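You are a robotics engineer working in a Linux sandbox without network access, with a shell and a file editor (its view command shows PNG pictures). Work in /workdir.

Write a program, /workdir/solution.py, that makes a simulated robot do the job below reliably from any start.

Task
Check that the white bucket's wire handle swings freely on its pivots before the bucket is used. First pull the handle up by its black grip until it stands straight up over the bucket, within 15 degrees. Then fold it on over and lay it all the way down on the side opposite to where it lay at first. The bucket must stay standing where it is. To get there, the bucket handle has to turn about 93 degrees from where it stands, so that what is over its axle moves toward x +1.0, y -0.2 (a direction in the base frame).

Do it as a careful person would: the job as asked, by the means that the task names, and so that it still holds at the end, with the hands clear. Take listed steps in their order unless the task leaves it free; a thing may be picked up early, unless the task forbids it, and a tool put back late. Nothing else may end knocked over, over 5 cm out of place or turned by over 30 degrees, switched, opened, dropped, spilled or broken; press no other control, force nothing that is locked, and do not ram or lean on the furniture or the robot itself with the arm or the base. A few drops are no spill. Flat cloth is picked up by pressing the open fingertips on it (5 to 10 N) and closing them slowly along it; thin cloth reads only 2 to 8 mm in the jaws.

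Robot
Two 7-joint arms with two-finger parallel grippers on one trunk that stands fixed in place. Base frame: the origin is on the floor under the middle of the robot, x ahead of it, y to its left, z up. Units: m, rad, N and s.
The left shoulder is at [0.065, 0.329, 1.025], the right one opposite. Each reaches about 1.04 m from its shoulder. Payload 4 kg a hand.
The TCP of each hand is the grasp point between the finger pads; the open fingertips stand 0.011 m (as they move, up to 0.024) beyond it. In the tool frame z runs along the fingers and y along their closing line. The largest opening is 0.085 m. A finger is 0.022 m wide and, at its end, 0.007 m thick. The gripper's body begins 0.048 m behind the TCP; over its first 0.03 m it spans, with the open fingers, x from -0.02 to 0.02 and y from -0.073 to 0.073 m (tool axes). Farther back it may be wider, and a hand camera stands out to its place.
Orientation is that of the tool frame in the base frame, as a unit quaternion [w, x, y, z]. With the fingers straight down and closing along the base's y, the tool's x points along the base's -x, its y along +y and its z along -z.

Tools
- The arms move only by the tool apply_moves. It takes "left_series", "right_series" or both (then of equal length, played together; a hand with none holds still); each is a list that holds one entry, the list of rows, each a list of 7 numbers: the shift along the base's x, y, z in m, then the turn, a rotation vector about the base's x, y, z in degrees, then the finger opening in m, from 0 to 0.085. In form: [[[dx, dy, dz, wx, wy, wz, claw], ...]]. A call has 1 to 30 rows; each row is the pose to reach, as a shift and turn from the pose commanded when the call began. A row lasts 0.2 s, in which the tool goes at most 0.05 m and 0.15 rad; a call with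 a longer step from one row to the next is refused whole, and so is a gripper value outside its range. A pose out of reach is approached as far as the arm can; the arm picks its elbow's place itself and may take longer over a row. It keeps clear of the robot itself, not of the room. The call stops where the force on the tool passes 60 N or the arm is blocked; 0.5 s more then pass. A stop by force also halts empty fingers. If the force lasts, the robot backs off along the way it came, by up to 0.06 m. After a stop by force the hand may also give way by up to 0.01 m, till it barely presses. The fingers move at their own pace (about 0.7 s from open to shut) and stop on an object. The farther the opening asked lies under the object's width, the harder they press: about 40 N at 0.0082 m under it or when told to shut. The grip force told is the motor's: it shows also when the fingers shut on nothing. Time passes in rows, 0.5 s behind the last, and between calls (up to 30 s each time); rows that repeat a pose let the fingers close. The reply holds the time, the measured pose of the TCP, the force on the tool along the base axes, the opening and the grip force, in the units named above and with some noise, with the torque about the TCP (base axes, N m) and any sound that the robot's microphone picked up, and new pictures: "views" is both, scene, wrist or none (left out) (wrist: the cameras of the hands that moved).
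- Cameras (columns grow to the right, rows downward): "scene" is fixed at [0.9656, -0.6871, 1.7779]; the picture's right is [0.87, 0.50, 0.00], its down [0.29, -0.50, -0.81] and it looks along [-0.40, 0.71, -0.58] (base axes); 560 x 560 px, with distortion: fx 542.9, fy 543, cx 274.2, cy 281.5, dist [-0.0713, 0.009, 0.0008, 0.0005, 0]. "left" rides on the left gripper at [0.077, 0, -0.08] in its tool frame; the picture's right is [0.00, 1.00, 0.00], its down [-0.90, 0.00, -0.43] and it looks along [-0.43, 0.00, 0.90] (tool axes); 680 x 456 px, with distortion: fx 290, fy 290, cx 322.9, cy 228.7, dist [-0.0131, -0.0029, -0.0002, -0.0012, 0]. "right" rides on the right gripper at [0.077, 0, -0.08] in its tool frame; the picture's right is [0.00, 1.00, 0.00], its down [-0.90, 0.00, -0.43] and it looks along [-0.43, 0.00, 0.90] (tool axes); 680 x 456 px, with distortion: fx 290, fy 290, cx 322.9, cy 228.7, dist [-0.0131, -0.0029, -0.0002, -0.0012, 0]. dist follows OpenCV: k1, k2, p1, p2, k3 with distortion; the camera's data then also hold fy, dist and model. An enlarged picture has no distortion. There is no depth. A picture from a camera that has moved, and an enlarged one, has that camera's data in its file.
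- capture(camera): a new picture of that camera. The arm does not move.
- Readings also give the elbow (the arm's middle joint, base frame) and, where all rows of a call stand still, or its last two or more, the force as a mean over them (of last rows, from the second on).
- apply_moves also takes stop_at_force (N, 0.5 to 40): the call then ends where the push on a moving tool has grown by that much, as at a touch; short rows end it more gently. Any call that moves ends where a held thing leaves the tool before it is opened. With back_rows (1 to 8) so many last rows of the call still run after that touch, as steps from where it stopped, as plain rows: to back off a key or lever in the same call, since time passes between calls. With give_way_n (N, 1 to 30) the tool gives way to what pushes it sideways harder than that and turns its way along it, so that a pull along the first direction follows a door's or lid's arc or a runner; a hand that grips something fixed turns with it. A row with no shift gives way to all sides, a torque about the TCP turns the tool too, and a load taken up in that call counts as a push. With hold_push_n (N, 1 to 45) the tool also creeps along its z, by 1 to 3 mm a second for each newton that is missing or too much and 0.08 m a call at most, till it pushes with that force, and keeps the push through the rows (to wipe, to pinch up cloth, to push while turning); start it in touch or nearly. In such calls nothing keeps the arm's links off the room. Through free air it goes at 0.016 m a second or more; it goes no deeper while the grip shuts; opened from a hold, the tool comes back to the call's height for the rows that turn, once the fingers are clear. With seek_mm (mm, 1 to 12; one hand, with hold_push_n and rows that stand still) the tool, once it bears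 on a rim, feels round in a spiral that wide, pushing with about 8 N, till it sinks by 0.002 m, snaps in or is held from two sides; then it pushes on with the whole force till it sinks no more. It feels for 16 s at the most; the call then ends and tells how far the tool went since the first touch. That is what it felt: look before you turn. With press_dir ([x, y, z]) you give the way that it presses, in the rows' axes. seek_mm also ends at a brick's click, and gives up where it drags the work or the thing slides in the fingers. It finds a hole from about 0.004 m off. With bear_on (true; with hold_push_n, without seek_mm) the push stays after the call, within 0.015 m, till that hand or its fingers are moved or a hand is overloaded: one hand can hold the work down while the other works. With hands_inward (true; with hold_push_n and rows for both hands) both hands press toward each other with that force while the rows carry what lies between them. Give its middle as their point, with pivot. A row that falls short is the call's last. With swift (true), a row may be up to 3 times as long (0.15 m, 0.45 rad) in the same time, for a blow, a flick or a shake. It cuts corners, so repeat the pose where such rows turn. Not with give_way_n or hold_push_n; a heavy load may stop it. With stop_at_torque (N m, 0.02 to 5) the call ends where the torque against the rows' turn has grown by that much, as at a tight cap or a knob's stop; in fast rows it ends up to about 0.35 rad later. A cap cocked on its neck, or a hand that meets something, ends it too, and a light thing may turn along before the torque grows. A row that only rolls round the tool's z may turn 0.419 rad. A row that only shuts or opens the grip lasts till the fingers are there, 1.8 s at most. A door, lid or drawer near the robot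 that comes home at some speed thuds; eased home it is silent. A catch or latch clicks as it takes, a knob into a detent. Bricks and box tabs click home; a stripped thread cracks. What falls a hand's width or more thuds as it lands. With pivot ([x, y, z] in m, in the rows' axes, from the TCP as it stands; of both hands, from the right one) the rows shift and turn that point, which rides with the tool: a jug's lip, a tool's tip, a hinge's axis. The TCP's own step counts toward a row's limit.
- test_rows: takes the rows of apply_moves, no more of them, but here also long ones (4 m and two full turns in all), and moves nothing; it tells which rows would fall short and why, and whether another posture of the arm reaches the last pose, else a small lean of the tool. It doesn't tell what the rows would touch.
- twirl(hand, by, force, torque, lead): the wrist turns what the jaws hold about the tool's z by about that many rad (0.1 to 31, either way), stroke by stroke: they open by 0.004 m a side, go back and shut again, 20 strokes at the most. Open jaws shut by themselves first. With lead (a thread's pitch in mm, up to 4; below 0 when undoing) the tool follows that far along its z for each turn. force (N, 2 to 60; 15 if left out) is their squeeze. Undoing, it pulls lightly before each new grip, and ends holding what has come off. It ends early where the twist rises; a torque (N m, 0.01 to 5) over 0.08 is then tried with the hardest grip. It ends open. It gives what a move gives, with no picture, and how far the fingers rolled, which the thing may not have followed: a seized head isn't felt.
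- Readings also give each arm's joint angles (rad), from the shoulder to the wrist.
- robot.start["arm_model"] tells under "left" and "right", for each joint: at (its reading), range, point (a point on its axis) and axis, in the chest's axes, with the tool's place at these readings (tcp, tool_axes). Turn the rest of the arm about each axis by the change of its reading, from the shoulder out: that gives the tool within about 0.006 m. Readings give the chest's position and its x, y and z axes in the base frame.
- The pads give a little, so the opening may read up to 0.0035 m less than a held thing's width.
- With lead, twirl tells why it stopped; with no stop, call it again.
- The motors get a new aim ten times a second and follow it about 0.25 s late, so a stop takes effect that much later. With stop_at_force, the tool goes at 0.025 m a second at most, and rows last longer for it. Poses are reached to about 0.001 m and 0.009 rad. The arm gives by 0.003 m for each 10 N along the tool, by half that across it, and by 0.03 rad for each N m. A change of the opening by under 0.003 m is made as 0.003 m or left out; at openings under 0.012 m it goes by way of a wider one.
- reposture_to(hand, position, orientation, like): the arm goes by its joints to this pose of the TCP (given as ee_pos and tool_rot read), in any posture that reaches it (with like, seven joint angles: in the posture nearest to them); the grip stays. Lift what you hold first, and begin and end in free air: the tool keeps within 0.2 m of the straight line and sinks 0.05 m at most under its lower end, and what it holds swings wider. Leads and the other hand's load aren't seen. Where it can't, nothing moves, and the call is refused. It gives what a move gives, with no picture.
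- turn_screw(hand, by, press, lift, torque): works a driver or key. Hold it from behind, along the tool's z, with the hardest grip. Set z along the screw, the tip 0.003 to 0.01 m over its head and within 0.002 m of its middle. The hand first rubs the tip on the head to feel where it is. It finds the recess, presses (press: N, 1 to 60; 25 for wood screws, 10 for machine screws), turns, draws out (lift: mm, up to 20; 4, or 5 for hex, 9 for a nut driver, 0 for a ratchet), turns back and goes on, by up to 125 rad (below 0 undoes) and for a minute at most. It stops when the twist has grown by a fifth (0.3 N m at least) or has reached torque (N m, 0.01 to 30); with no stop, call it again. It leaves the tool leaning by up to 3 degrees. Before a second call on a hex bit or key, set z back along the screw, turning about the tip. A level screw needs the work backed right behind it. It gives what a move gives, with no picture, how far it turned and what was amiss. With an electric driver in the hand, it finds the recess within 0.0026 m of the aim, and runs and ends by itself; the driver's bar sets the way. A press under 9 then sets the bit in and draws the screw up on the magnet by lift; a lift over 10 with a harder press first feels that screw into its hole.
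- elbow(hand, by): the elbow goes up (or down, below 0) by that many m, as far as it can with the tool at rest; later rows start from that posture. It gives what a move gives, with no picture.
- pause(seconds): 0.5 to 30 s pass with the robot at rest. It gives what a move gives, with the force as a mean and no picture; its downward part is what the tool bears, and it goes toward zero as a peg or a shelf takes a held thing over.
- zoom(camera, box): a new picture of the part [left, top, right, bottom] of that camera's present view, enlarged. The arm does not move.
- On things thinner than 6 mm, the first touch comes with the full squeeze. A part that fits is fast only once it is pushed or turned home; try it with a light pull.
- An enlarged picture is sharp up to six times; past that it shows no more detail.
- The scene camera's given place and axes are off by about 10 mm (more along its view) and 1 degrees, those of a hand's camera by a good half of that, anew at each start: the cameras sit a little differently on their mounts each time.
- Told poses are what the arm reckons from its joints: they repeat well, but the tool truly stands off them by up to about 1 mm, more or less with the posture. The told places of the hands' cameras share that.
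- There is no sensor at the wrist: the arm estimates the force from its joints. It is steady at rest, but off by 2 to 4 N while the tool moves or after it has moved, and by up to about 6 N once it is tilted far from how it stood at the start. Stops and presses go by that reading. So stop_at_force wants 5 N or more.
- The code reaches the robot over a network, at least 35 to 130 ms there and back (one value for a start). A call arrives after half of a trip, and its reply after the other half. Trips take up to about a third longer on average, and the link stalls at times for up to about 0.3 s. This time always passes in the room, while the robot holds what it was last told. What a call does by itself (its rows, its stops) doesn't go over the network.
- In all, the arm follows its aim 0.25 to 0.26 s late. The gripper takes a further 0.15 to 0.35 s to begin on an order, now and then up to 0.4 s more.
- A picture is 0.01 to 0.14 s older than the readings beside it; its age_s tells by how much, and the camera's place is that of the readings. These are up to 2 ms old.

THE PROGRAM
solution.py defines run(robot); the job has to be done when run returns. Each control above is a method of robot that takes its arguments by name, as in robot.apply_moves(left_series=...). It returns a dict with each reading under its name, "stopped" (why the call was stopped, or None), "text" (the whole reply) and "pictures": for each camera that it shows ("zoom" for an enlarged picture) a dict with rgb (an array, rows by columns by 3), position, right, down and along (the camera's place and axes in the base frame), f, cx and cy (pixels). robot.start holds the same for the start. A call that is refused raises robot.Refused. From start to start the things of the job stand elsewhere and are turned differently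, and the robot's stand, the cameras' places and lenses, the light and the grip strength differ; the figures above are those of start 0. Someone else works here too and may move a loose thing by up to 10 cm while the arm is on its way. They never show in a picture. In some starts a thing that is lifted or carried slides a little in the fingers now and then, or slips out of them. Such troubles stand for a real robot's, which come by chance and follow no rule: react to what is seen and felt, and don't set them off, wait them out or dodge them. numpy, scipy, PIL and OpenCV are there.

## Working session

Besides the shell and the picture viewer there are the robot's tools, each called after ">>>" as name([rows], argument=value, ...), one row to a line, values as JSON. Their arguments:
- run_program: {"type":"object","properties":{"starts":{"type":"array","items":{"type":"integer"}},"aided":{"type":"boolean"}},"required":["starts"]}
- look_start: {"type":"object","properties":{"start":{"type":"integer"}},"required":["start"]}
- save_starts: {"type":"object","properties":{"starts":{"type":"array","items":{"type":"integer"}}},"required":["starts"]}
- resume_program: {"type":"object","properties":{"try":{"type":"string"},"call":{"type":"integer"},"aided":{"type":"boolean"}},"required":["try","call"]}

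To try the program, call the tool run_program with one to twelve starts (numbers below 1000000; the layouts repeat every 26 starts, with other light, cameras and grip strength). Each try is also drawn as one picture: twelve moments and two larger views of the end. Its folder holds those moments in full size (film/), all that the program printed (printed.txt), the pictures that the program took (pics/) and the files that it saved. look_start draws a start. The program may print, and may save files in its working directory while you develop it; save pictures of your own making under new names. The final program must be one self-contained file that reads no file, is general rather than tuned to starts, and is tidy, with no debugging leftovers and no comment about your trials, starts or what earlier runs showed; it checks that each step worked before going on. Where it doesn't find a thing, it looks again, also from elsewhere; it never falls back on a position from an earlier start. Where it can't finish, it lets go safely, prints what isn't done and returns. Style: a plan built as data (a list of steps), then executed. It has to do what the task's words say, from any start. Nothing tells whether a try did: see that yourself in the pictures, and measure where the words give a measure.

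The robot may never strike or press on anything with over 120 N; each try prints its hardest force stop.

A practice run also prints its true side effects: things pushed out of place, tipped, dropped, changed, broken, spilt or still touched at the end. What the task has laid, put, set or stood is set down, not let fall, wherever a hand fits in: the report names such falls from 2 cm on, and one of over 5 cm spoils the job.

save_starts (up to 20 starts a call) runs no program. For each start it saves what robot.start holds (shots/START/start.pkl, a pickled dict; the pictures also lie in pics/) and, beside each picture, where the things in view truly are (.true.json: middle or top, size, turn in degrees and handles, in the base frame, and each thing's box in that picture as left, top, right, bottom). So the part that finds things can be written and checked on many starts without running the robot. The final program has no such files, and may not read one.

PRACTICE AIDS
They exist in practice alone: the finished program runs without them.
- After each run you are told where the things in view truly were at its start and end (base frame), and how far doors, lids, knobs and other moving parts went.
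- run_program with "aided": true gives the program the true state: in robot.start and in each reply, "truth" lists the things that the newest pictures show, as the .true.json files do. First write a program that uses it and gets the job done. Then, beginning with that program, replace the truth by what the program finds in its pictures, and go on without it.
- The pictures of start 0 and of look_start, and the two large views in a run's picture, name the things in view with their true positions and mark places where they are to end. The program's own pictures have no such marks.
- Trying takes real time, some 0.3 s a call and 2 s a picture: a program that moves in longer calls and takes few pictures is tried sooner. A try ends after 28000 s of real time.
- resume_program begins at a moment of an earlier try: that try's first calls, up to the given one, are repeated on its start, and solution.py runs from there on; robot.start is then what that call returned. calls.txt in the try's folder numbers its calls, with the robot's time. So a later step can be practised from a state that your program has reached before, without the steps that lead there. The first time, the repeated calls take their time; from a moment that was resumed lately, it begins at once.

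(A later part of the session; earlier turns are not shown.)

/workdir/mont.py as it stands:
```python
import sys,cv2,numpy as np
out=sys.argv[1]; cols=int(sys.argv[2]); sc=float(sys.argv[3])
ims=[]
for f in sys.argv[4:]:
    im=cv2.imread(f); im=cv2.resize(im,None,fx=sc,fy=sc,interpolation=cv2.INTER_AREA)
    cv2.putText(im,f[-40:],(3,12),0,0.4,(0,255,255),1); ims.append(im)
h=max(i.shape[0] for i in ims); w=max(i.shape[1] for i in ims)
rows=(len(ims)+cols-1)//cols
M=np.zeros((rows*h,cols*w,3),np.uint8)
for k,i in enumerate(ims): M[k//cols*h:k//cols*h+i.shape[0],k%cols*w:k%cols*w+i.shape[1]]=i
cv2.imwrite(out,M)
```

>>> run_program(starts=[3], aided=true)

```text
start 3: the program ran to its end; ended at 12 s after 8 calls; force stops 0; side effects: none; picture: runs/003_start3/film.png
truly, at the start (base frame, m): bucket handle middle [0.541, 0.152, 1.138], turned to 93.0 degrees (shut 93.0, open -93.0); bucket middle [0.662, 0.098, 1.032], turned -114.0 degrees
truly, at the end (base frame, m): bucket handle middle [0.541, 0.152, 1.138], turned to 93.0 degrees (shut 93.0, open -93.0); bucket middle [0.662, 0.098, 1.032], turned -114.0 degrees
truly, parts that move: bucket handle turns from 93 (shut) to -93 (open) degrees: 93 at the start, 93 to 93 on the way, 93 at the end
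17, 0.19]
left_wrist_torque: [-0.08, 0.09, -0.02]
left_gripper_width: 0.0851
left_finger_force: 0.0
left_joint angles: [-2.569, -0.443, -2.499, 0.707, -0.288, 2.047, -2.831]
left_elbow: [0.206, 0.2159, 1.403]
right_ee_pos: [0.374, -0.3351, 1.129]
right_tool_rot: [0.001, -0.001, 1.0, 0.0]
right_contact_force: [0.1, 0.2, 0.0]
right_mean force: [0.07, 0.27, 0.04]
right_wrist_torque: [-0.01, 0.04, -0.14]
right_gripper_width: 0.0851
right_finger_force: 0.0
right_joint angles: [-1.915, -0.384, -1.332, 1.569, -0.375, 1.66, -2.574]
right_elbow: [0.1061, -0.1728, 1.413]
left joints allow a turn about the tool's z of: [5.934, -0.175]
chest position: [0.0, -0.0, 1.0247]
chest axes: [[1.0, 0.0, 0.0], [0.0, 1.0, 0.0], [0.0, 0.0, 1.0]]
clock: 10.3
left_ee_pos: [0.4371, 0.1992, 1.237]
left_tool_rot: [0.259, 0.203, 0.943, -0.054]
left_contact_force: [0.2, 1.5, 0.0]
left_mean force: [0.33, 1.61, -0.22]
left_wrist_torque: [-0.04, 0.08, 0.02]
left_gripper_width: 0.0851
left_finger_force: 0.0
left_joint angles: [-2.215, 0.171, -2.573, 1.513, 0.054, 1.236, -3.061]
left_elbow: [0.0051, 0.3739, 1.4399]
right_ee_pos: [0.3741, -0.3349, 1.1291]
right_tool_rot: [0.001, -0.001, 1.0, 0.0]
right_contact_force: [0.2, 0.0, 0.2]
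right_mean force: [0.25, 0.1, 0.15]
right_wrist_torque: [-0.04, -0.04, 0.1]
right_gripper_width: 0.0851
right_finger_force: 0.0
right_joint angles: [-1.915, -0.384, -1.332, 1.569, -0.375, 1.66, -2.574]
right_elbow: [0.1051, -0.173, 1.413]
left joints allow a turn about the tool's z of: [6.283, 0.0]
chest position: [0.0, -0.0, 1.0247]
chest axes: [[1.0, 0.0, 0.0], [0.0, 1.0, 0.0], [0.0, 0.0, 1.0]]
clock: 12.3
left_ee_pos: [0.4658, 0.1874, 1.1666]
left_tool_rot: [0.483, 0.184, 0.849, -0.106]
left_contact_force: [-1.5, 1.6, 1.6]
left_mean force: [-0.7, 1.1, 1.33]
left_wrist_torque: [0.04, 0.21, -0.12]
left_gripper_width: 0.0851
left_finger_force: 0.1
left_joint angles: [-2.374, 0.342, -2.674, 2.201, -0.049, 0.223, -2.911]
left_elbow: [-0.052, 0.414, 1.422]
right_ee_pos: [0.3741, -0.3349, 1.1291]
right_tool_rot: [0.001, -0.001, 1.0, 0.0]
right_contact_force: [0.4, 0.5, 0.3]
right_mean force: [0.42, 0.45, 0.2]
right_wrist_torque: [-0.1, 0.0, 0.09]
right_gripper_width: 0.0851
right_finger_force: 0.0
right_joint angles: [-1.915, -0.384, -1.332, 1.569, -0.375, 1.66, -2.574]
right_elbow: [0.1051, -0.173, 1.413]
left joints allow a turn about the tool's z of: [6.283, -0.873]
chest position: [0.0, -0.0, 1.0247]
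chest axes: [[1.0, 0.0, 0.0], [0.0, 1.0, 0.0], [0.0, 0.0, 1.0]]
```

```bash
cd /workdir && ls -R runs/003_start3 | head -50; cat runs/003_start3/calls.txt | cut -c1-200; head -c 1500 runs/003_start3/printed.txt; python3 mont.py /tmp/m1.png 3 0.95 runs/003_start3/pics/*left.png
```

```text
runs/003_start3:
calls.txt
film
film.png
pics
printed.txt
shots.pkl
solution.py

runs/003_start3/film:
00_0s.png
01_0s.png
02_5s.png
03_5s.png
04_5s.png
05_10s.png
06_10s.png
07_12s.png
08_12s.png
09_12s.png
10_12s.png
11_12s.png

runs/003_start3/pics:
000_left.json
000_left.png
000_right.json
000_right.png
000_scene.json
000_scene.png
001_zoom.json
001_zoom.png
002_left.json
002_left.png
003_left.json
003_left.png
003_scene.json
003_scene.png
004_left.json
004_left.png
005_left.json
005_left.png
006_left.json
006_left.png
007_left.json
007_left.png
009_left.json
009_left.png
009_scene.json
009_scene.png
1 0.1 s zoom
2 3.1 s apply_moves
3 5.0 s apply_moves
4 5.8 s apply_moves
5 6.6 s apply_moves
6 8.3 s apply_moves
7 10.3 s apply_moves
8 12.3 s apply_moves
[{'name': 'bucket handle', 'centre': [0.541, 0.152, 1.138], 'handles': [[0.529, 0.158, 1.137]], 'moves': 'turns', 'axis': [-0.41, -0.91, 0.0], 'pivot': [0.662, 0.098, 1.145], 'now': 93.0, 'shut_open': [93.0, -93.0]}, {'name': 'bucket', 'centre': [0.662, 0.098, 1.032], 'size': [0.28, 0.276, 0.265], 'yaw': -114.0, 'tilt': 0, 'foot_top_z': [0.9, 1.165]}]
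1.83 times; it has an f, cx and cy of its own
clock: 3.1
left_ee_pos: [0.3873, 0.3359, 1.2765]
left_tool_rot: [-0.002, -0.002, 1.0, -0.001]
left_contact_force: [-1.0, 0.1, 0.1]
left_wrist_torque: [-0.04, 0.06, 0.14]
left_gripper_width: 0.0851
left_finger_force: 0.0
left_joint angles: [-2.791, -0.141, -2.562, 0.969, -0.089, 2.058, -2.962]
left_elbow: [0.1129, 0.292, 1.4411]
left hand out of reach, approached as far as the arm can: row 4 (row 4: joint 6 at its end (1 is at the shoulder); short by 0.007 m and 0.0 rad)
right_ee_pos: [0.3741, -0.3349, 1.1291]
right_tool_rot: [0.001, -0.001, 1.0, 0.0]
right_contact_force: [0.4, 0.2, 0.0]
right_wrist_torque: [-0.11, 0.04, -0.11]
right_gripper_width: 0.0851
right_finger_force: 0.1
right_joint angles: [-1.915, -0.384, -1.332, 1.569, -0.375, 1.66, -2.574]
right_elbow: [0.1049, -0.1728, 1.413]
left joints allow a turn about the tool's z of: [5.934, 0.0]
chest position: [0.0, -0.0, 1.0247]
chest axes: [[1.0, 0.0, 0.0], [0.0, 1.0, 0.0], [0.0, 0.0, 1.0]]
clock: 5.0
left_ee_pos: [0.3948, 0.3283, 1.2789]
left_tool_rot: [0.004, -0.001, 1.0, 0.001]
left_contact_force: [-0.4, 0.4, -0.3]
left_wrist
```

View /tmp/m1.png

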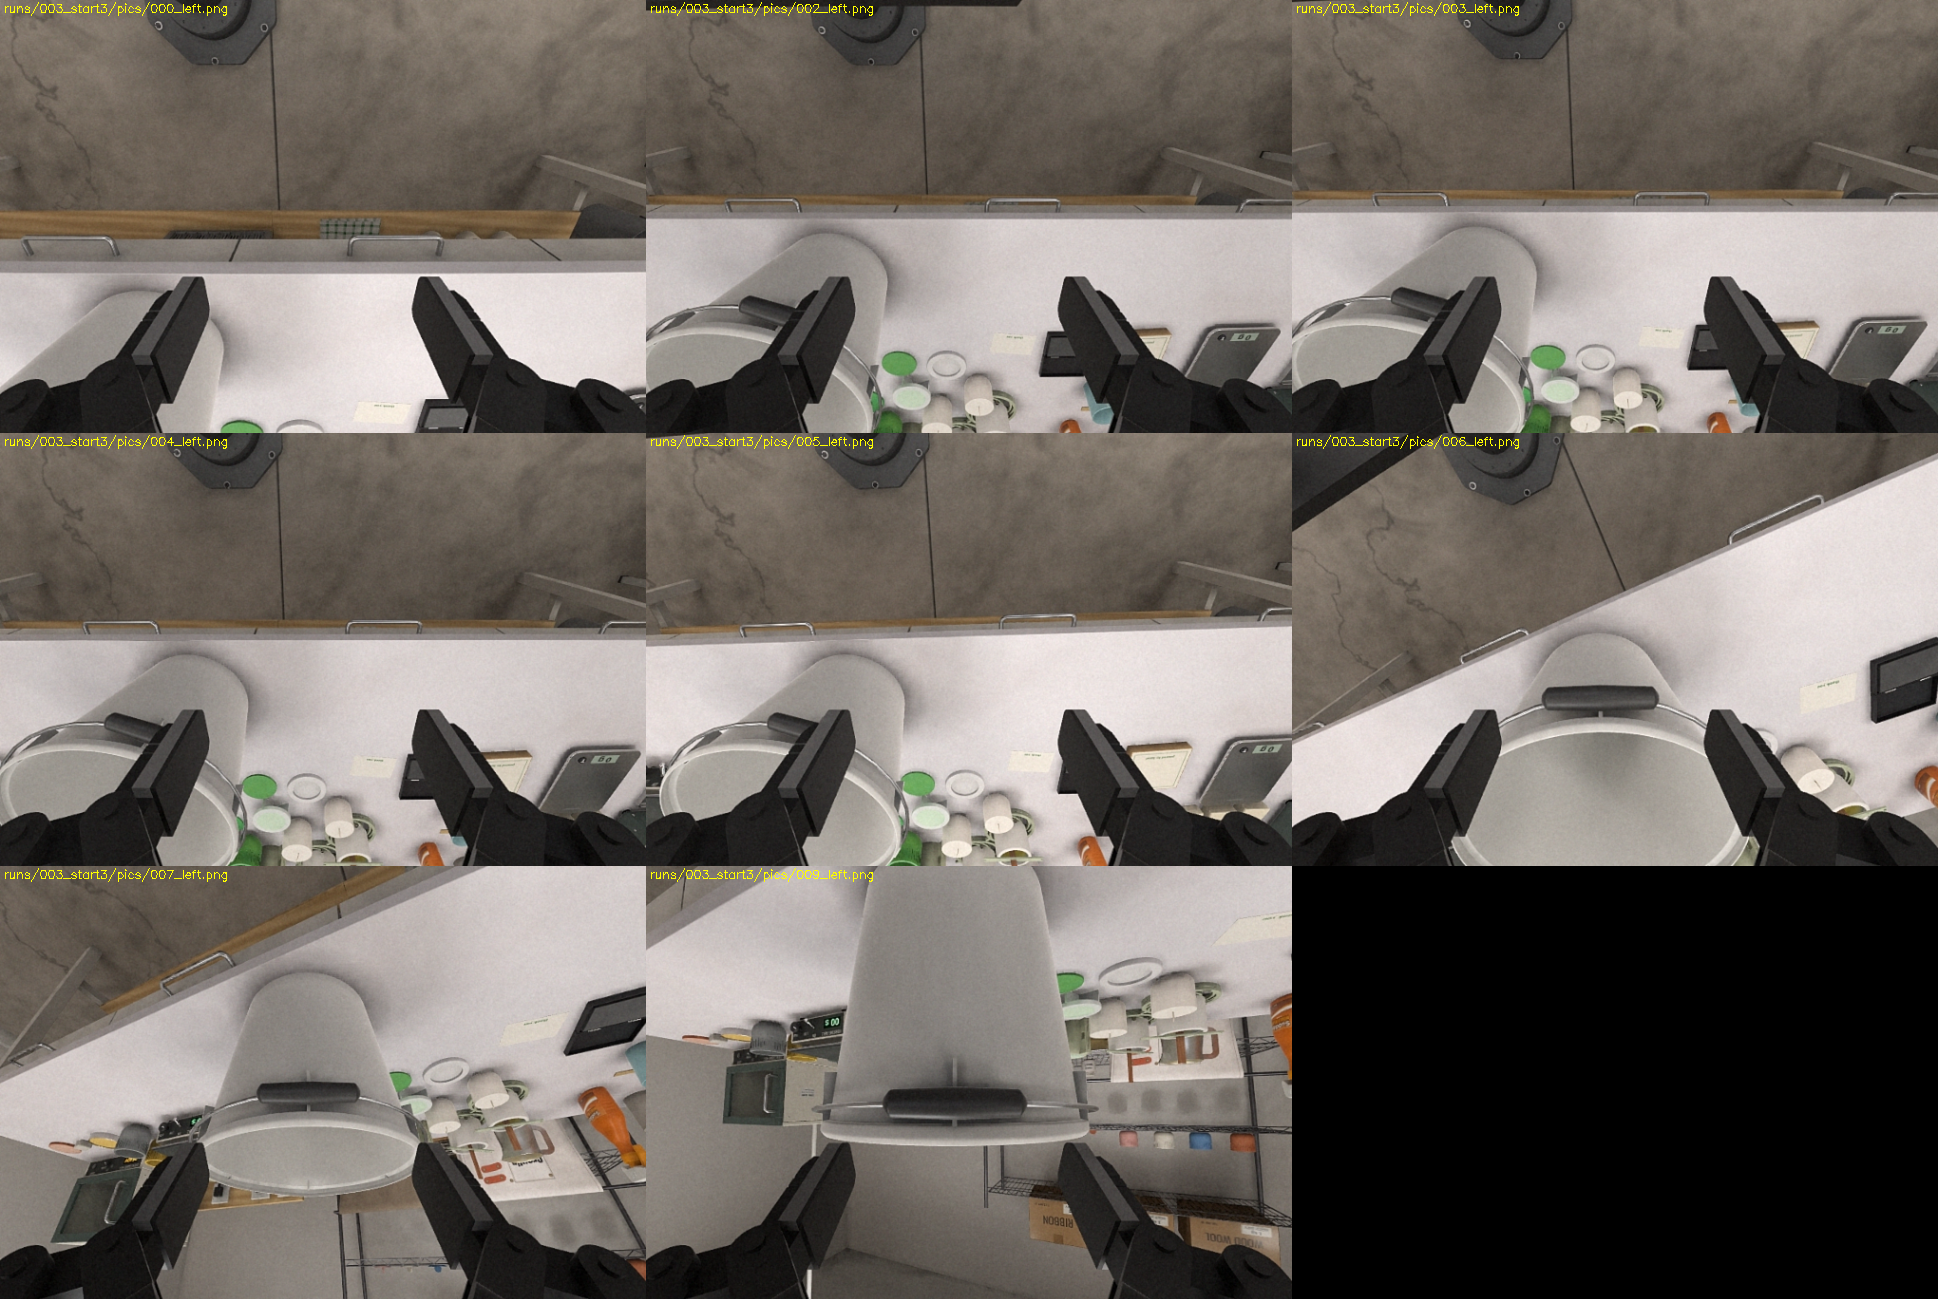

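```bash
cd /workdir && cat > cam.py <<'E'
import numpy as np, cv2, json
def load(path):
    c=json.load(open(path.replace('.png','.json')))
    c['rgb']=cv2.imread(path)[:,:,::-1].copy(); return c
def KR(c):
    return np.array([[c['f'],0,c['cx']],[0,c.get('fy',c['f']),c['cy']],[0,0,1.]]),np.array([c['right'],c['down'],c['along']],float)
def proj(c,P):
    K,R=KR(c); X=(np.atleast_2d(P)-np.array(c['position']))@R.T
    return cv2.projectPoints(X,np.zeros(3),np.zeros(3),K,np.array(c.get('dist',np.zeros(5)),float))[0][:,0]
def ray(c,uv):
    K,R=KR(c); n=cv2.undistortPoints(np.array(uv,float).reshape(-1,1,2),K,np.array(c.get('dist',np.zeros(5)),float))[:,0]
    d=np.c_[n,np.ones(len(n))]@R; return d/np.linalg.norm(d,axis=1)[:,None]
E
python3 - <<'E'
from cam import *
c0=np.array([0.662,0.098,1.145]); ang=np.radians(156); u=np.array([np.cos(ang),np.sin(ang),0]); a=np.array([-u[1],u[0],0])
outs=[]
for n,box in (('006',(150,230,500,400)),('007',(150,190,500,360)),('009',(150,170,500,340))):
    c=load(f'runs/003_start3/pics/{n}_left.png'); S=4
    im=cv2.resize(c['rgb'][box[1]:box[3],box[0]:box[2],::-1],None,fx=S,fy=S,interpolation=cv2.INTER_CUBIC)
    def dots(P,col):
        for p in proj(c,P): cv2.circle(im,(int((p[0]-box[0]+.5)*S),int((p[1]-box[1]+.5)*S)),2,col,-1)
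    t=np.radians(np.arange(0,360,5))
    dots(np.c_[c0[0]+.13*np.cos(t),c0[1]+.13*np.sin(t),1.165+0*t],(0,0,255))
    g=c0+0.146*u+[0,0,-0.008]
    dots(np.array([g+a*s for s in np.arange(-.05,.051,.01)]),(0,255,0))
    dots(np.array([g+a*s+u*.01*np.cos(k)+np.array([0,0,.01*np.sin(k)]) for s in (0,) for k in t[::6]]),(255,255,0))
    outs.append(im)
cv2.imwrite('/tmp/m1.png',np.vstack(outs))
E
```

```text
(no output)
```

View /tmp/m1.png

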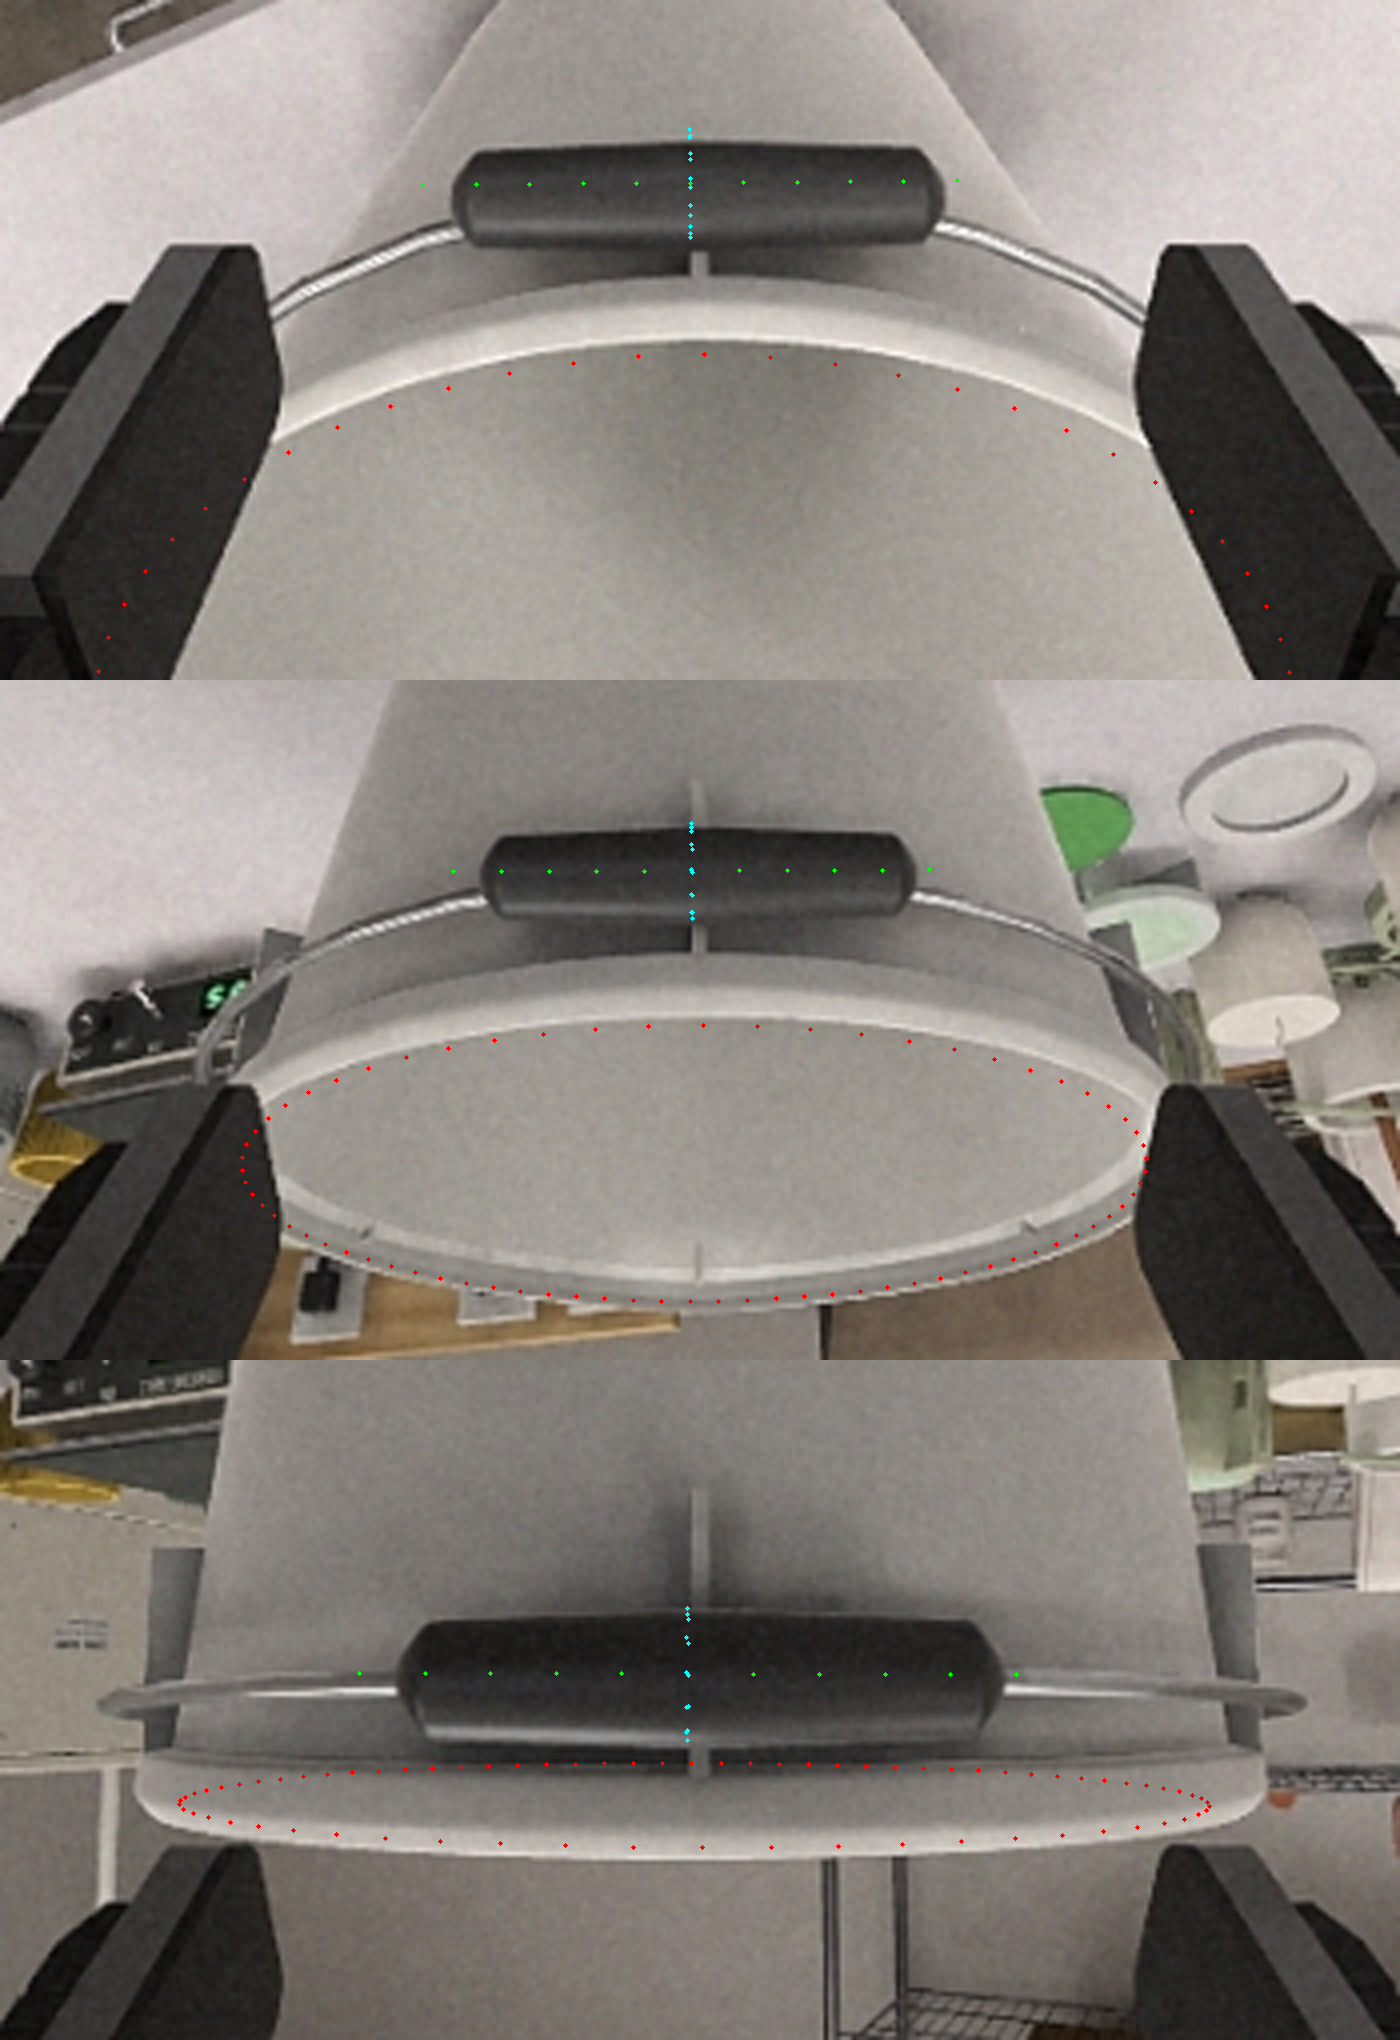

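```bash
cd /workdir && cat > kin.py <<'E'
import numpy as np
from scipy.spatial.transform import Rotation as Rot
def skew(a): return np.array([[0,-a[2],a[1]],[a[2],0,-a[0]],[-a[1],a[0],0]])
class Arm:
    def __init__(s,start,hand):
        m=start['arm_model'][hand]; o=np.array(start['chest position']); 
        s.q0=np.array(m['at']); s.lim=np.array(m['range']); s.pt=np.array(m['point'])+o
        s.ax=np.array(m['axis']); s.ax/=np.linalg.norm(s.ax,axis=1)[:,None]
        s.K=[skew(a) for a in s.ax]; s.K2=[k@k for k in s.K]
        s.tcp=np.array(m['tcp'])+o; s.R0=Rot.from_matrix(np.array(m['tool_axes']).T).as_matrix()
    def fk(s,q):
        R=np.eye(3); t=np.zeros(3); P=np.zeros((7,3)); A=np.zeros((7,3)); d=q-s.q0
        for i in range(7):
            P[i]=R@s.pt[i]+t; A[i]=R@s.ax[i]
            Ri=np.eye(3)+np.sin(d[i])*s.K[i]+(1-np.cos(d[i]))*s.K2[i]
            t=t+R@(s.pt[i]-Ri@s.pt[i]); R=R@Ri
        return R@s.tcp+t,R@s.R0,P,A
    def ik(s,p,R,q,it=60,margin=0.03):
        q=np.array(q,float); lo=s.lim[:,0]+margin; hi=s.lim[:,1]-margin
        for k in range(it):
            pp,RR,P,A=s.fk(q)
            e=np.r_[p-pp,0.3*Rot.from_matrix(R@RR.T).as_rotvec()]
            if np.linalg.norm(e)<3e-4: return q,True
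            J=np.r_[np.cross(A,pp-P).T,0.3*A.T]
            for _ in range(2):
                dq=J.T@np.linalg.solve(J@J.T+1e-4*np.eye(6),e)
                blocked=((q>=hi-1e-6)&(dq>0))|((q<=lo+1e-6)&(dq<0))
                if not blocked.any(): break
                J[:,blocked]=0
            dq*=min(1,0.4/np.abs(dq).max())
            q=np.clip(q+dq,lo,hi)
        return q,False
E
python3 - <<'E'
import pickle
from kin import *
np.set_printoptions(precision=3,suppress=True)
for i in range(26):
    d=pickle.load(open(f'shots/{i}/start.pkl','rb')); print(i,d['left_joint angles'],d['right_joint angles'])
st=pickle.load(open('shots/3/start.pkl','rb')); arm=Arm(st,'left')
for r in pickle.load(open('runs/003_start3/shots.pkl','rb')):
    p,R,P,A=arm.fk(np.array(r['left_joint angles'])); print(p-r['left_ee_pos'],P[3]-r['left_elbow'])
E
grep -i "reach" runs/003_start3/printed.txt
```

```text
0 [1.765, -0.419, 1.26, 1.621, 0.4, 1.651, 2.639] [-1.227, 0.44, -1.775, 1.567, 0.433, 1.66, 2.615]
1 [-1.861, -0.255, -1.456, 1.567, -0.255, 1.604, -2.742] [-1.915, -0.384, -1.33, 1.569, -0.375, 1.662, -2.576]
2 [-1.911, -0.375, -1.339, 1.569, -0.367, 1.656, -2.587] [-1.915, -0.384, -1.332, 1.569, -0.375, 1.66, -2.576]
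3 [-1.911, -0.374, -1.339, 1.571, -0.368, 1.656, -2.588] [-1.915, -0.384, -1.332, 1.569, -0.375, 1.66, -2.574]
4 [-1.913, -0.377, -1.342, 1.567, -0.367, 1.655, -2.583] [-1.916, -0.384, -1.332, 1.567, -0.375, 1.662, -2.576]
5 [1.765, -0.419, 1.258, 1.62, 0.4, 1.649, 2.642] [-1.227, 0.44, -1.775, 1.567, 0.433, 1.66, 2.615]
6 [-1.899, -0.356, -1.354, 1.567, -0.351, 1.648, -2.611] [-1.915, -0.384, -1.333, 1.567, -0.375, 1.66, -2.574]
7 [-1.899, -0.358, -1.354, 1.567, -0.351, 1.648, -2.611] [-1.915, -0.384, -1.332, 1.569, -0.377, 1.66, -2.578]
8 [1.765, -0.419, 1.258, 1.621, 0.4, 1.649, 2.642] [-1.229, 0.44, -1.775, 1.567, 0.433, 1.66, 2.615]
9 [-1.861, -0.255, -1.456, 1.567, -0.255, 1.602, -2.742] [-1.915, -0.384, -1.332, 1.569, -0.375, 1.662, -2.576]
10 [-1.861, -0.258, -1.456, 1.567, -0.253, 1.606, -2.742] [-1.915, -0.384, -1.332, 1.569, -0.375, 1.66, -2.576]
11 [-1.909, -0.375, -1.34, 1.567, -0.367, 1.656, -2.588] [-1.915, -0.384, -1.332, 1.569, -0.375, 1.662, -2.576]
12 [-1.861, -0.257, -1.456, 1.567, -0.255, 1.604, -2.74] [-1.915, -0.384, -1.332, 1.571, -0.374, 1.66, -2.574]
13 [1.765, -0.419, 1.258, 1.62, 0.4, 1.649, 2.642] [-1.227, 0.44, -1.775, 1.569, 0.433, 1.662, 2.615]
14 [-1.899, -0.358, -1.356, 1.567, -0.349, 1.648, -2.611] [-1.915, -0.384, -1.332, 1.567, -0.375, 1.66, -2.576]
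15 [1.765, -0.419, 1.26, 1.62, 0.4, 1.649, 2.642] [-1.229, 0.44, -1.777, 1.567, 0.431, 1.66, 2.616]
16 [1.765, -0.421, 1.26, 1.621, 0.4, 1.649, 2.642] [-1.227, 0.44, -1.775, 1.567, 0.433, 1.66, 2.615]
17 [-1.861, -0.255, -1.456, 1.567, -0.255, 1.604, -2.74] [-1.915, -0.384, -1.332, 1.569, -0.375, 1.66, -2.576]
18 [-1.899, -0.356, -1.354, 1.567, -0.349, 1.648, -2.611] [-1.915, -0.384, -1.332, 1.569, -0.375, 1.662, -2.576]
19 [-1.899, -0.356, -1.354, 1.567, -0.349, 1.648, -2.611] [-1.915, -0.384, -1.332, 1.567, -0.374, 1.662, -2.576]
20 [-1.861, -0.255, -1.456, 1.567, -0.255, 1.604, -2.742] [-1.915, -0.384, -1.332, 1.567, -0.375, 1.662, -2.576]
21 [-1.861, -0.257, -1.456, 1.567, -0.255, 1.604, -2.74] [-1.915, -0.384, -1.332, 1.569, -0.375, 1.662, -2.576]
22 [-1.913, -0.379, -1.339, 1.569, -0.367, 1.656, -2.588] [-1.915, -0.384, -1.332, 1.567, -0.375, 1.66, -2.576]
23 [-1.909, -0.375, -1.339, 1.567, -0.367, 1.655, -2.588] [-1.915, -0.384, -1.332, 1.567, -0.375, 1.662, -2.576]
24 [-1.859, -0.255, -1.456, 1.567, -0.255, 1.604, -2.744] [-1.915, -0.384, -1.332, 1.569, -0.375, 1.66, -2.576]
25 [-1.861, -0.257, -1.454, 1.567, -0.253, 1.604, -2.742] [-1.915, -0.384, -1.332, 1.569, -0.375, 1.66, -2.576]
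[-0.001  0.     0.   ] [-0.     0.001 -0.   ]
[-0.  0. -0.] [ 0. -0. -0.]
[-0.    -0.001 -0.   ] [-0.     0.    -0.001]
[-0.    -0.     0.001] [-0.001 -0.     0.   ]
[-0.  0.  0.] [-0.001  0.     0.   ]
[ 0.    -0.     0.001] [ 0.  0. -0.]
[ 0.     0.001 -0.   ] [ 0. -0. -0.]
left hand out of reach, approached as far as the arm can: row 4 (row 4: joint 6 at its end (1 is at the shoulder); short by 0.007 m and 0.0 rad)
left hand out of reach, approached as far as the arm can: row 1 (row 1: joint 1, 6, 7 at its end (1 is at the shoulder); short by 0.034 m and 0.0 rad)
left hand out of reach, approached as far as the arm can: row 1 (row 1: joint 1, 6, 7 at its end (1 is at the shoulder); short by 0.034 m and 0.0 rad)
left hand out of reach, approached as far as the arm can: row 1 (row 1: joint 1, 6, 7 at its end (1 is at the shoulder); short by 0.025 m and 0.07 rad)
```

```bash
cd /workdir && cat > common.py <<'E'
import pickle
UP=np.array([0,0,1.])
def pose(r,h):
    q=r[h+'_tool_rot']; return np.array(r[h+'_ee_pos']),Rot.from_quat([q[1],q[2],q[3],q[0]]).as_matrix()
def frame_zy(z,y):
    z=np.array(z,float);z/=np.linalg.norm(z);y=np.array(y,float);y-=z*(y@z);y/=np.linalg.norm(y)
    return np.c_[np.cross(y,z),y,z]
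def quat(R):
    x,y,z,w=Rot.from_matrix(R).as_quat(); return [float(v) for v in (w,x,y,z)]
class Hand:
    def __init__(s,robot,h):
        s.robot=robot;s.h=h;s.r=robot.start;s.p,s.R=pose(s.r,h);s.arm=Arm(robot.start,h);s.w=0.085
    def best(s,p,R):
        rng=np.random.default_rng(0);best=None
        for k in range(60):
            q=rng.uniform(-1.5,1.5,7);q[3]=1.5
            q,ok=s.arm.ik(p,R,q)
            if not ok: continue
            P=s.arm.fk(q)[2]
            sc=np.min(np.minimum(q-s.arm.lim[:,0],s.arm.lim[:,1]-q))+2*P[3][2]+(P[3][1]*(1 if s.h=='left' else -1))
            if best is None or sc>best[0]: best=(sc,q)
        return best[1]
    def repost(s,p,R,q=None):
        if q is None: q=s.best(p,R)
        s.r=s.robot.reposture_to(hand=s.h,position=[float(v) for v in p],orientation=quat(R),like=[float(v) for v in q])
        s.p,s.R=np.array(p),R; s.log('repost',q)
    def log(s,*a):
        r=s.r;h=s.h
        tr=[(t['name'],t.get('now'),t['centre'],t.get('tilt')) for t in r.get('truth',[])]
        print(*a,r['clock'],r['stopped'],r[h+'_ee_pos'],'F',r[h+'_contact_force'],'w',r[h+'_gripper_width'],r[h+'_finger_force'],r[h+'_joint angles'],tr,[l for l in r['text'].split('\n') if 'reach' in l or 'sound' in l or 'heard' in l])
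    def path(s,poses,name='',step=0.02,**kw):
        rows=[];p,R,w=s.p,s.R,s.w
        for P,Q,W in poses:
            rv=Rot.from_matrix(Q@R.T).as_rotvec()
            n=int(max(np.linalg.norm(P-p)/step,np.linalg.norm(rv)/0.14))+1
            for k in range(1,n+1):
                Rk=Rot.from_rotvec(rv*k/n).as_matrix()@R
                rows.append([float(v) for v in (*(p+(P-p)*k/n-s.p),*np.degrees(Rot.from_matrix(Rk@s.R.T).as_rotvec()),W)])
            p,R,w=P,Q,W
        kw.setdefault('views','none')
        s.r=s.robot.apply_moves(**{s.h+'_series':[rows]},**kw); s.p,s.R,s.w=p,R,w; s.log(name)
E
cat > exp.py <<'E'
def run(robot):
    np.set_printoptions(precision=3,suppress=True)
    h=[x for x in robot.start['truth'] if x['name']=='bucket handle'][0]
    c=np.array(h['pivot']); g=np.array(h['handles'][0]); u=g-c;u[2]=0;u/=np.linalg.norm(u); a=np.cross(u,UP)
    G=lambda al: c+0.146*(u*np.cos(np.radians(al))+UP*np.sin(np.radians(al)))
    turn=lambda al: Rot.from_rotvec(a*np.radians(al)).as_matrix()
    H=Hand(robot,'left'); R=frame_zy(-u,UP)
    if R[1,0]<0: R=frame_zy(-u,-UP)
    H.repost(G(-3)+u*0.12+UP*0.02,R)
    H.path([(G(-3)+u*0.06+UP*0.018,R,0.085)],'pre',views='both')
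    H.path([(G(-3)+u*0.005+UP*0.018,R,0.085)],'in',views='both')
    H.path([(G(-3)+u*0.005+UP*0.036,R,0.085)],'touch',step=0.005,views='both')
    H.path([(G(20)+u*0.0+UP*0.0325,R,0.085)],'scoop',step=0.005,views='both')
    H.path([(G(20)+UP*(w/2-0.01),R,w) for w in np.arange(0.08,0.024,-0.005)],'narrow',views='both')
    H.path([(G(20),R,0.019)]*4,'close',views='both')
    H.path([(G(al),turn(al-20)@R,0.019) for al in range(20,46,3)],'lift',views='both')
    R2=H.R
    H.path([(H.p,R2,0.06)]*10,'open',views='both')
    H.path([(H.p-R2[:,2]*0.08,R2,0.06)],'out',views='both')
    H.path([(H.p,R2,0.06)]*20,'wait',views='both')
E
cat kin.py common.py exp.py > solution.py
```

```text
(no output)
```

>>> run_program(starts=[3], aided=true)

```text
start 3: the program crashed; ended at 0 s after 0 calls; force stops 0; side effects: none; picture: runs/004_start3/film.png
truly, at the start (base frame, m): bucket handle middle [0.541, 0.152, 1.138], turned to 93.0 degrees (shut 93.0, open -93.0); bucket middle [0.662, 0.098, 1.032], turned -114.0 degrees
truly, at the end (base frame, m): bucket handle middle [0.541, 0.152, 1.138], turned to 93.0 degrees (shut 93.0, open -93.0); bucket middle [0.662, 0.098, 1.032], turned -114.0 degrees
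truly, parts that move: bucket handle turns from 93 (shut) to -93 (open) degrees: 93 at the start, 93 to 93 on the way, 93 at the end
Traceback (most recent call last):
  File "solution.py", line 82, in run
    H.repost(G(-3)+u*0.12+UP*0.02,R)
    ~~~~~~~~^^^^^^^^^^^^^^^^^^^^^^^^
  File "solution.py", line 56, in repost
    if q is None: q=s.best(p,R)
                    ~~~~~~^^^^^
  File "solution.py", line 54, in best
    return best[1]
           ~~~~^^^
TypeError: 'NoneType' object is not subscriptable
```

>>> run_program(starts=[4], aided=true)

```text
start 4: the program ran to its end; ended at 35 s after 11 calls; force stops 0; side effects: pail was pushed out of place; pail/bail is still touched; picture: runs/005_start4/film.png
truly, at the start (base frame, m): bucket handle middle [0.621, 0.036, 1.138], turned to 93.0 degrees (shut 93.0, open -93.0); bucket middle [0.753, 0.044, 1.032], turned -87.0 degrees
truly, at the end (base frame, m): bucket handle middle [0.583, 0.033, 1.246], turned to 40.3 degrees (shut 93.0, open -93.0); bucket middle [0.669, 0.038, 1.032], turned -87.0 degrees
truly, parts that move: bucket handle turns from 93 (shut) to -93 (open) degrees: 93 at the start, 40.2 to 93 on the way, 40.3 at the end; finishing drawer slides from 0 (shut) to 360 (open) mm: 0 at the start, 0 to 0 on the way, 0 at the end
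.4, 1.3, -1.7] w 0.0852 0.1 [0.93, 0.422, -0.367, 2.128, -1.285, -1.55, -0.941] [('bucket handle', 93.0, [0.621, 0.036, 1.138], None), ('bucket', None, [0.753, 0.044, 1.032], 0)] []
pre 11.6 None [0.5479, 0.0312, 1.1549] F [0.7, 2.2, 0.1] w 0.0852 0.1 [0.824, 0.459, -0.307, 2.063, -1.161, -1.433, -0.934] [('bucket handle', 93.0, [0.621, 0.036, 1.138], None), ('bucket', None, [0.753, 0.044, 1.032], 0)] []
in 12.9 None [0.603, 0.0349, 1.155] F [1.7, 0.9, -0.4] w 0.0852 0.1 [0.737, 0.497, -0.26, 1.977, -1.065, -1.326, -0.92] [('bucket handle', 93.0, [0.621, 0.036, 1.138], None), ('bucket', None, [0.753, 0.044, 1.032], 0), ('finishing drawer', 0.0, [0.803, -0.09, 0.775], None)] []
touch 14.3 None [0.6027, 0.035, 1.173] F [1.9, 2.2, -2.0] w 0.0852 0.0 [0.733, 0.461, -0.264, 1.958, -1.084, -1.297, -0.873] [('bucket handle', 92.3, [0.62, 0.036, 1.14], None), ('bucket', None, [0.753, 0.044, 1.032], 0)] []
scoop 17.4 None [0.6164, 0.0353, 1.227] F [2.2, 1.1, -4.2] w 0.0852 0.1 [0.705, 0.38, -0.26, 1.857, -1.134, -1.189, -0.714] [('bucket handle', 82.8, [0.631, 0.037, 1.19], None), ('bucket', None, [0.745, 0.043, 1.045], 7)] []
narrow 20.4 None [0.6158, 0.0358, 1.1966] F [-0.3, 2.1, -2.5] w 0.0256 0.4 [0.714, 0.431, -0.255, 1.899, -1.101, -1.234, -0.794] [('bucket handle', 83.0, [0.642, 0.038, 1.19], None), ('bucket', None, [0.755, 0.044, 1.045], 8)] []
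close 22.6 None [0.6165, 0.0359, 1.1958] F [1.8, 2.2, -3.3] w 0.0204 3.5 [0.714, 0.431, -0.253, 1.899, -1.103, -1.232, -0.794] [('bucket handle', 83.1, [0.643, 0.038, 1.191], None), ('bucket', None, [0.755, 0.044, 1.045], 8)] []
lift 25.0 None [0.648, 0.0374, 1.2479] F [0.9, 0.3, -2.8] w 0.0204 4.0 [0.548, 0.326, -0.346, 1.424, -1.864, -0.946, 0.101] [('bucket handle', 82.5, [0.672, 0.039, 1.234], None), ('bucket', None, [0.741, 0.042, 1.062], 23)] []
open 29.0 None [0.6482, 0.0376, 1.2474] F [-1.6, 0.6, -0.5] w 0.0604 0.6 [0.548, 0.328, -0.344, 1.428, -1.859, -0.946, 0.099] [('bucket handle', 86.8, [0.656, 0.037, 1.22], None), ('bucket', None, [0.735, 0.042, 1.061], 21)] []
out 30.6 None [0.5755, 0.0331, 1.2792] F [1.9, 0.5, -0.9] w 0.0604 0.4 [0.623, 0.213, -0.393, 1.478, -1.909, -1.08, 0.11] [('bucket handle', 40.2, [0.584, 0.033, 1.247], None), ('bucket', None, [0.669, 0.038, 1.032], 0)] []
wait 35.2 None [0.5755, 0.033, 1.2789] F [1.6, 0.5, -0.8] w 0.0604 0.5 [0.623, 0.215, -0.393, 1.477, -1.909, -1.082, 0.108] [('bucket handle', 40.3, [0.583, 0.033, 1.246], None), ('bucket', None, [0.669, 0.038, 1.032], 0)] []
```

```bash
cd /workdir && ls runs/005_start4/pics; python3 mont.py /tmp/m1.png 4 0.72 $(ls runs/005_start4/pics/*left.png | tail -n +2 | head -12); python3 mont.py /tmp/m2.png 5 0.68 $(ls runs/005_start4/pics/*scene.png | tail -n +2)
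```

```text
000_left.json
000_left.png
000_right.json
000_right.png
000_scene.json
000_scene.png
003_left.json
003_left.png
003_scene.json
003_scene.png
004_left.json
004_left.png
004_scene.json
004_scene.png
005_left.json
005_left.png
005_scene.json
005_scene.png
006_left.json
006_left.png
006_scene.json
006_scene.png
007_left.json
007_left.png
007_scene.json
007_scene.png
008_left.json
008_left.png
008_scene.json
008_scene.png
009_left.json
009_left.png
009_scene.json
009_scene.png
010_left.json
010_left.png
010_scene.json
010_scene.png
011_left.json
011_left.png
011_scene.json
011_scene.png
012_left.json
012_left.png
012_scene.json
012_scene.png
```

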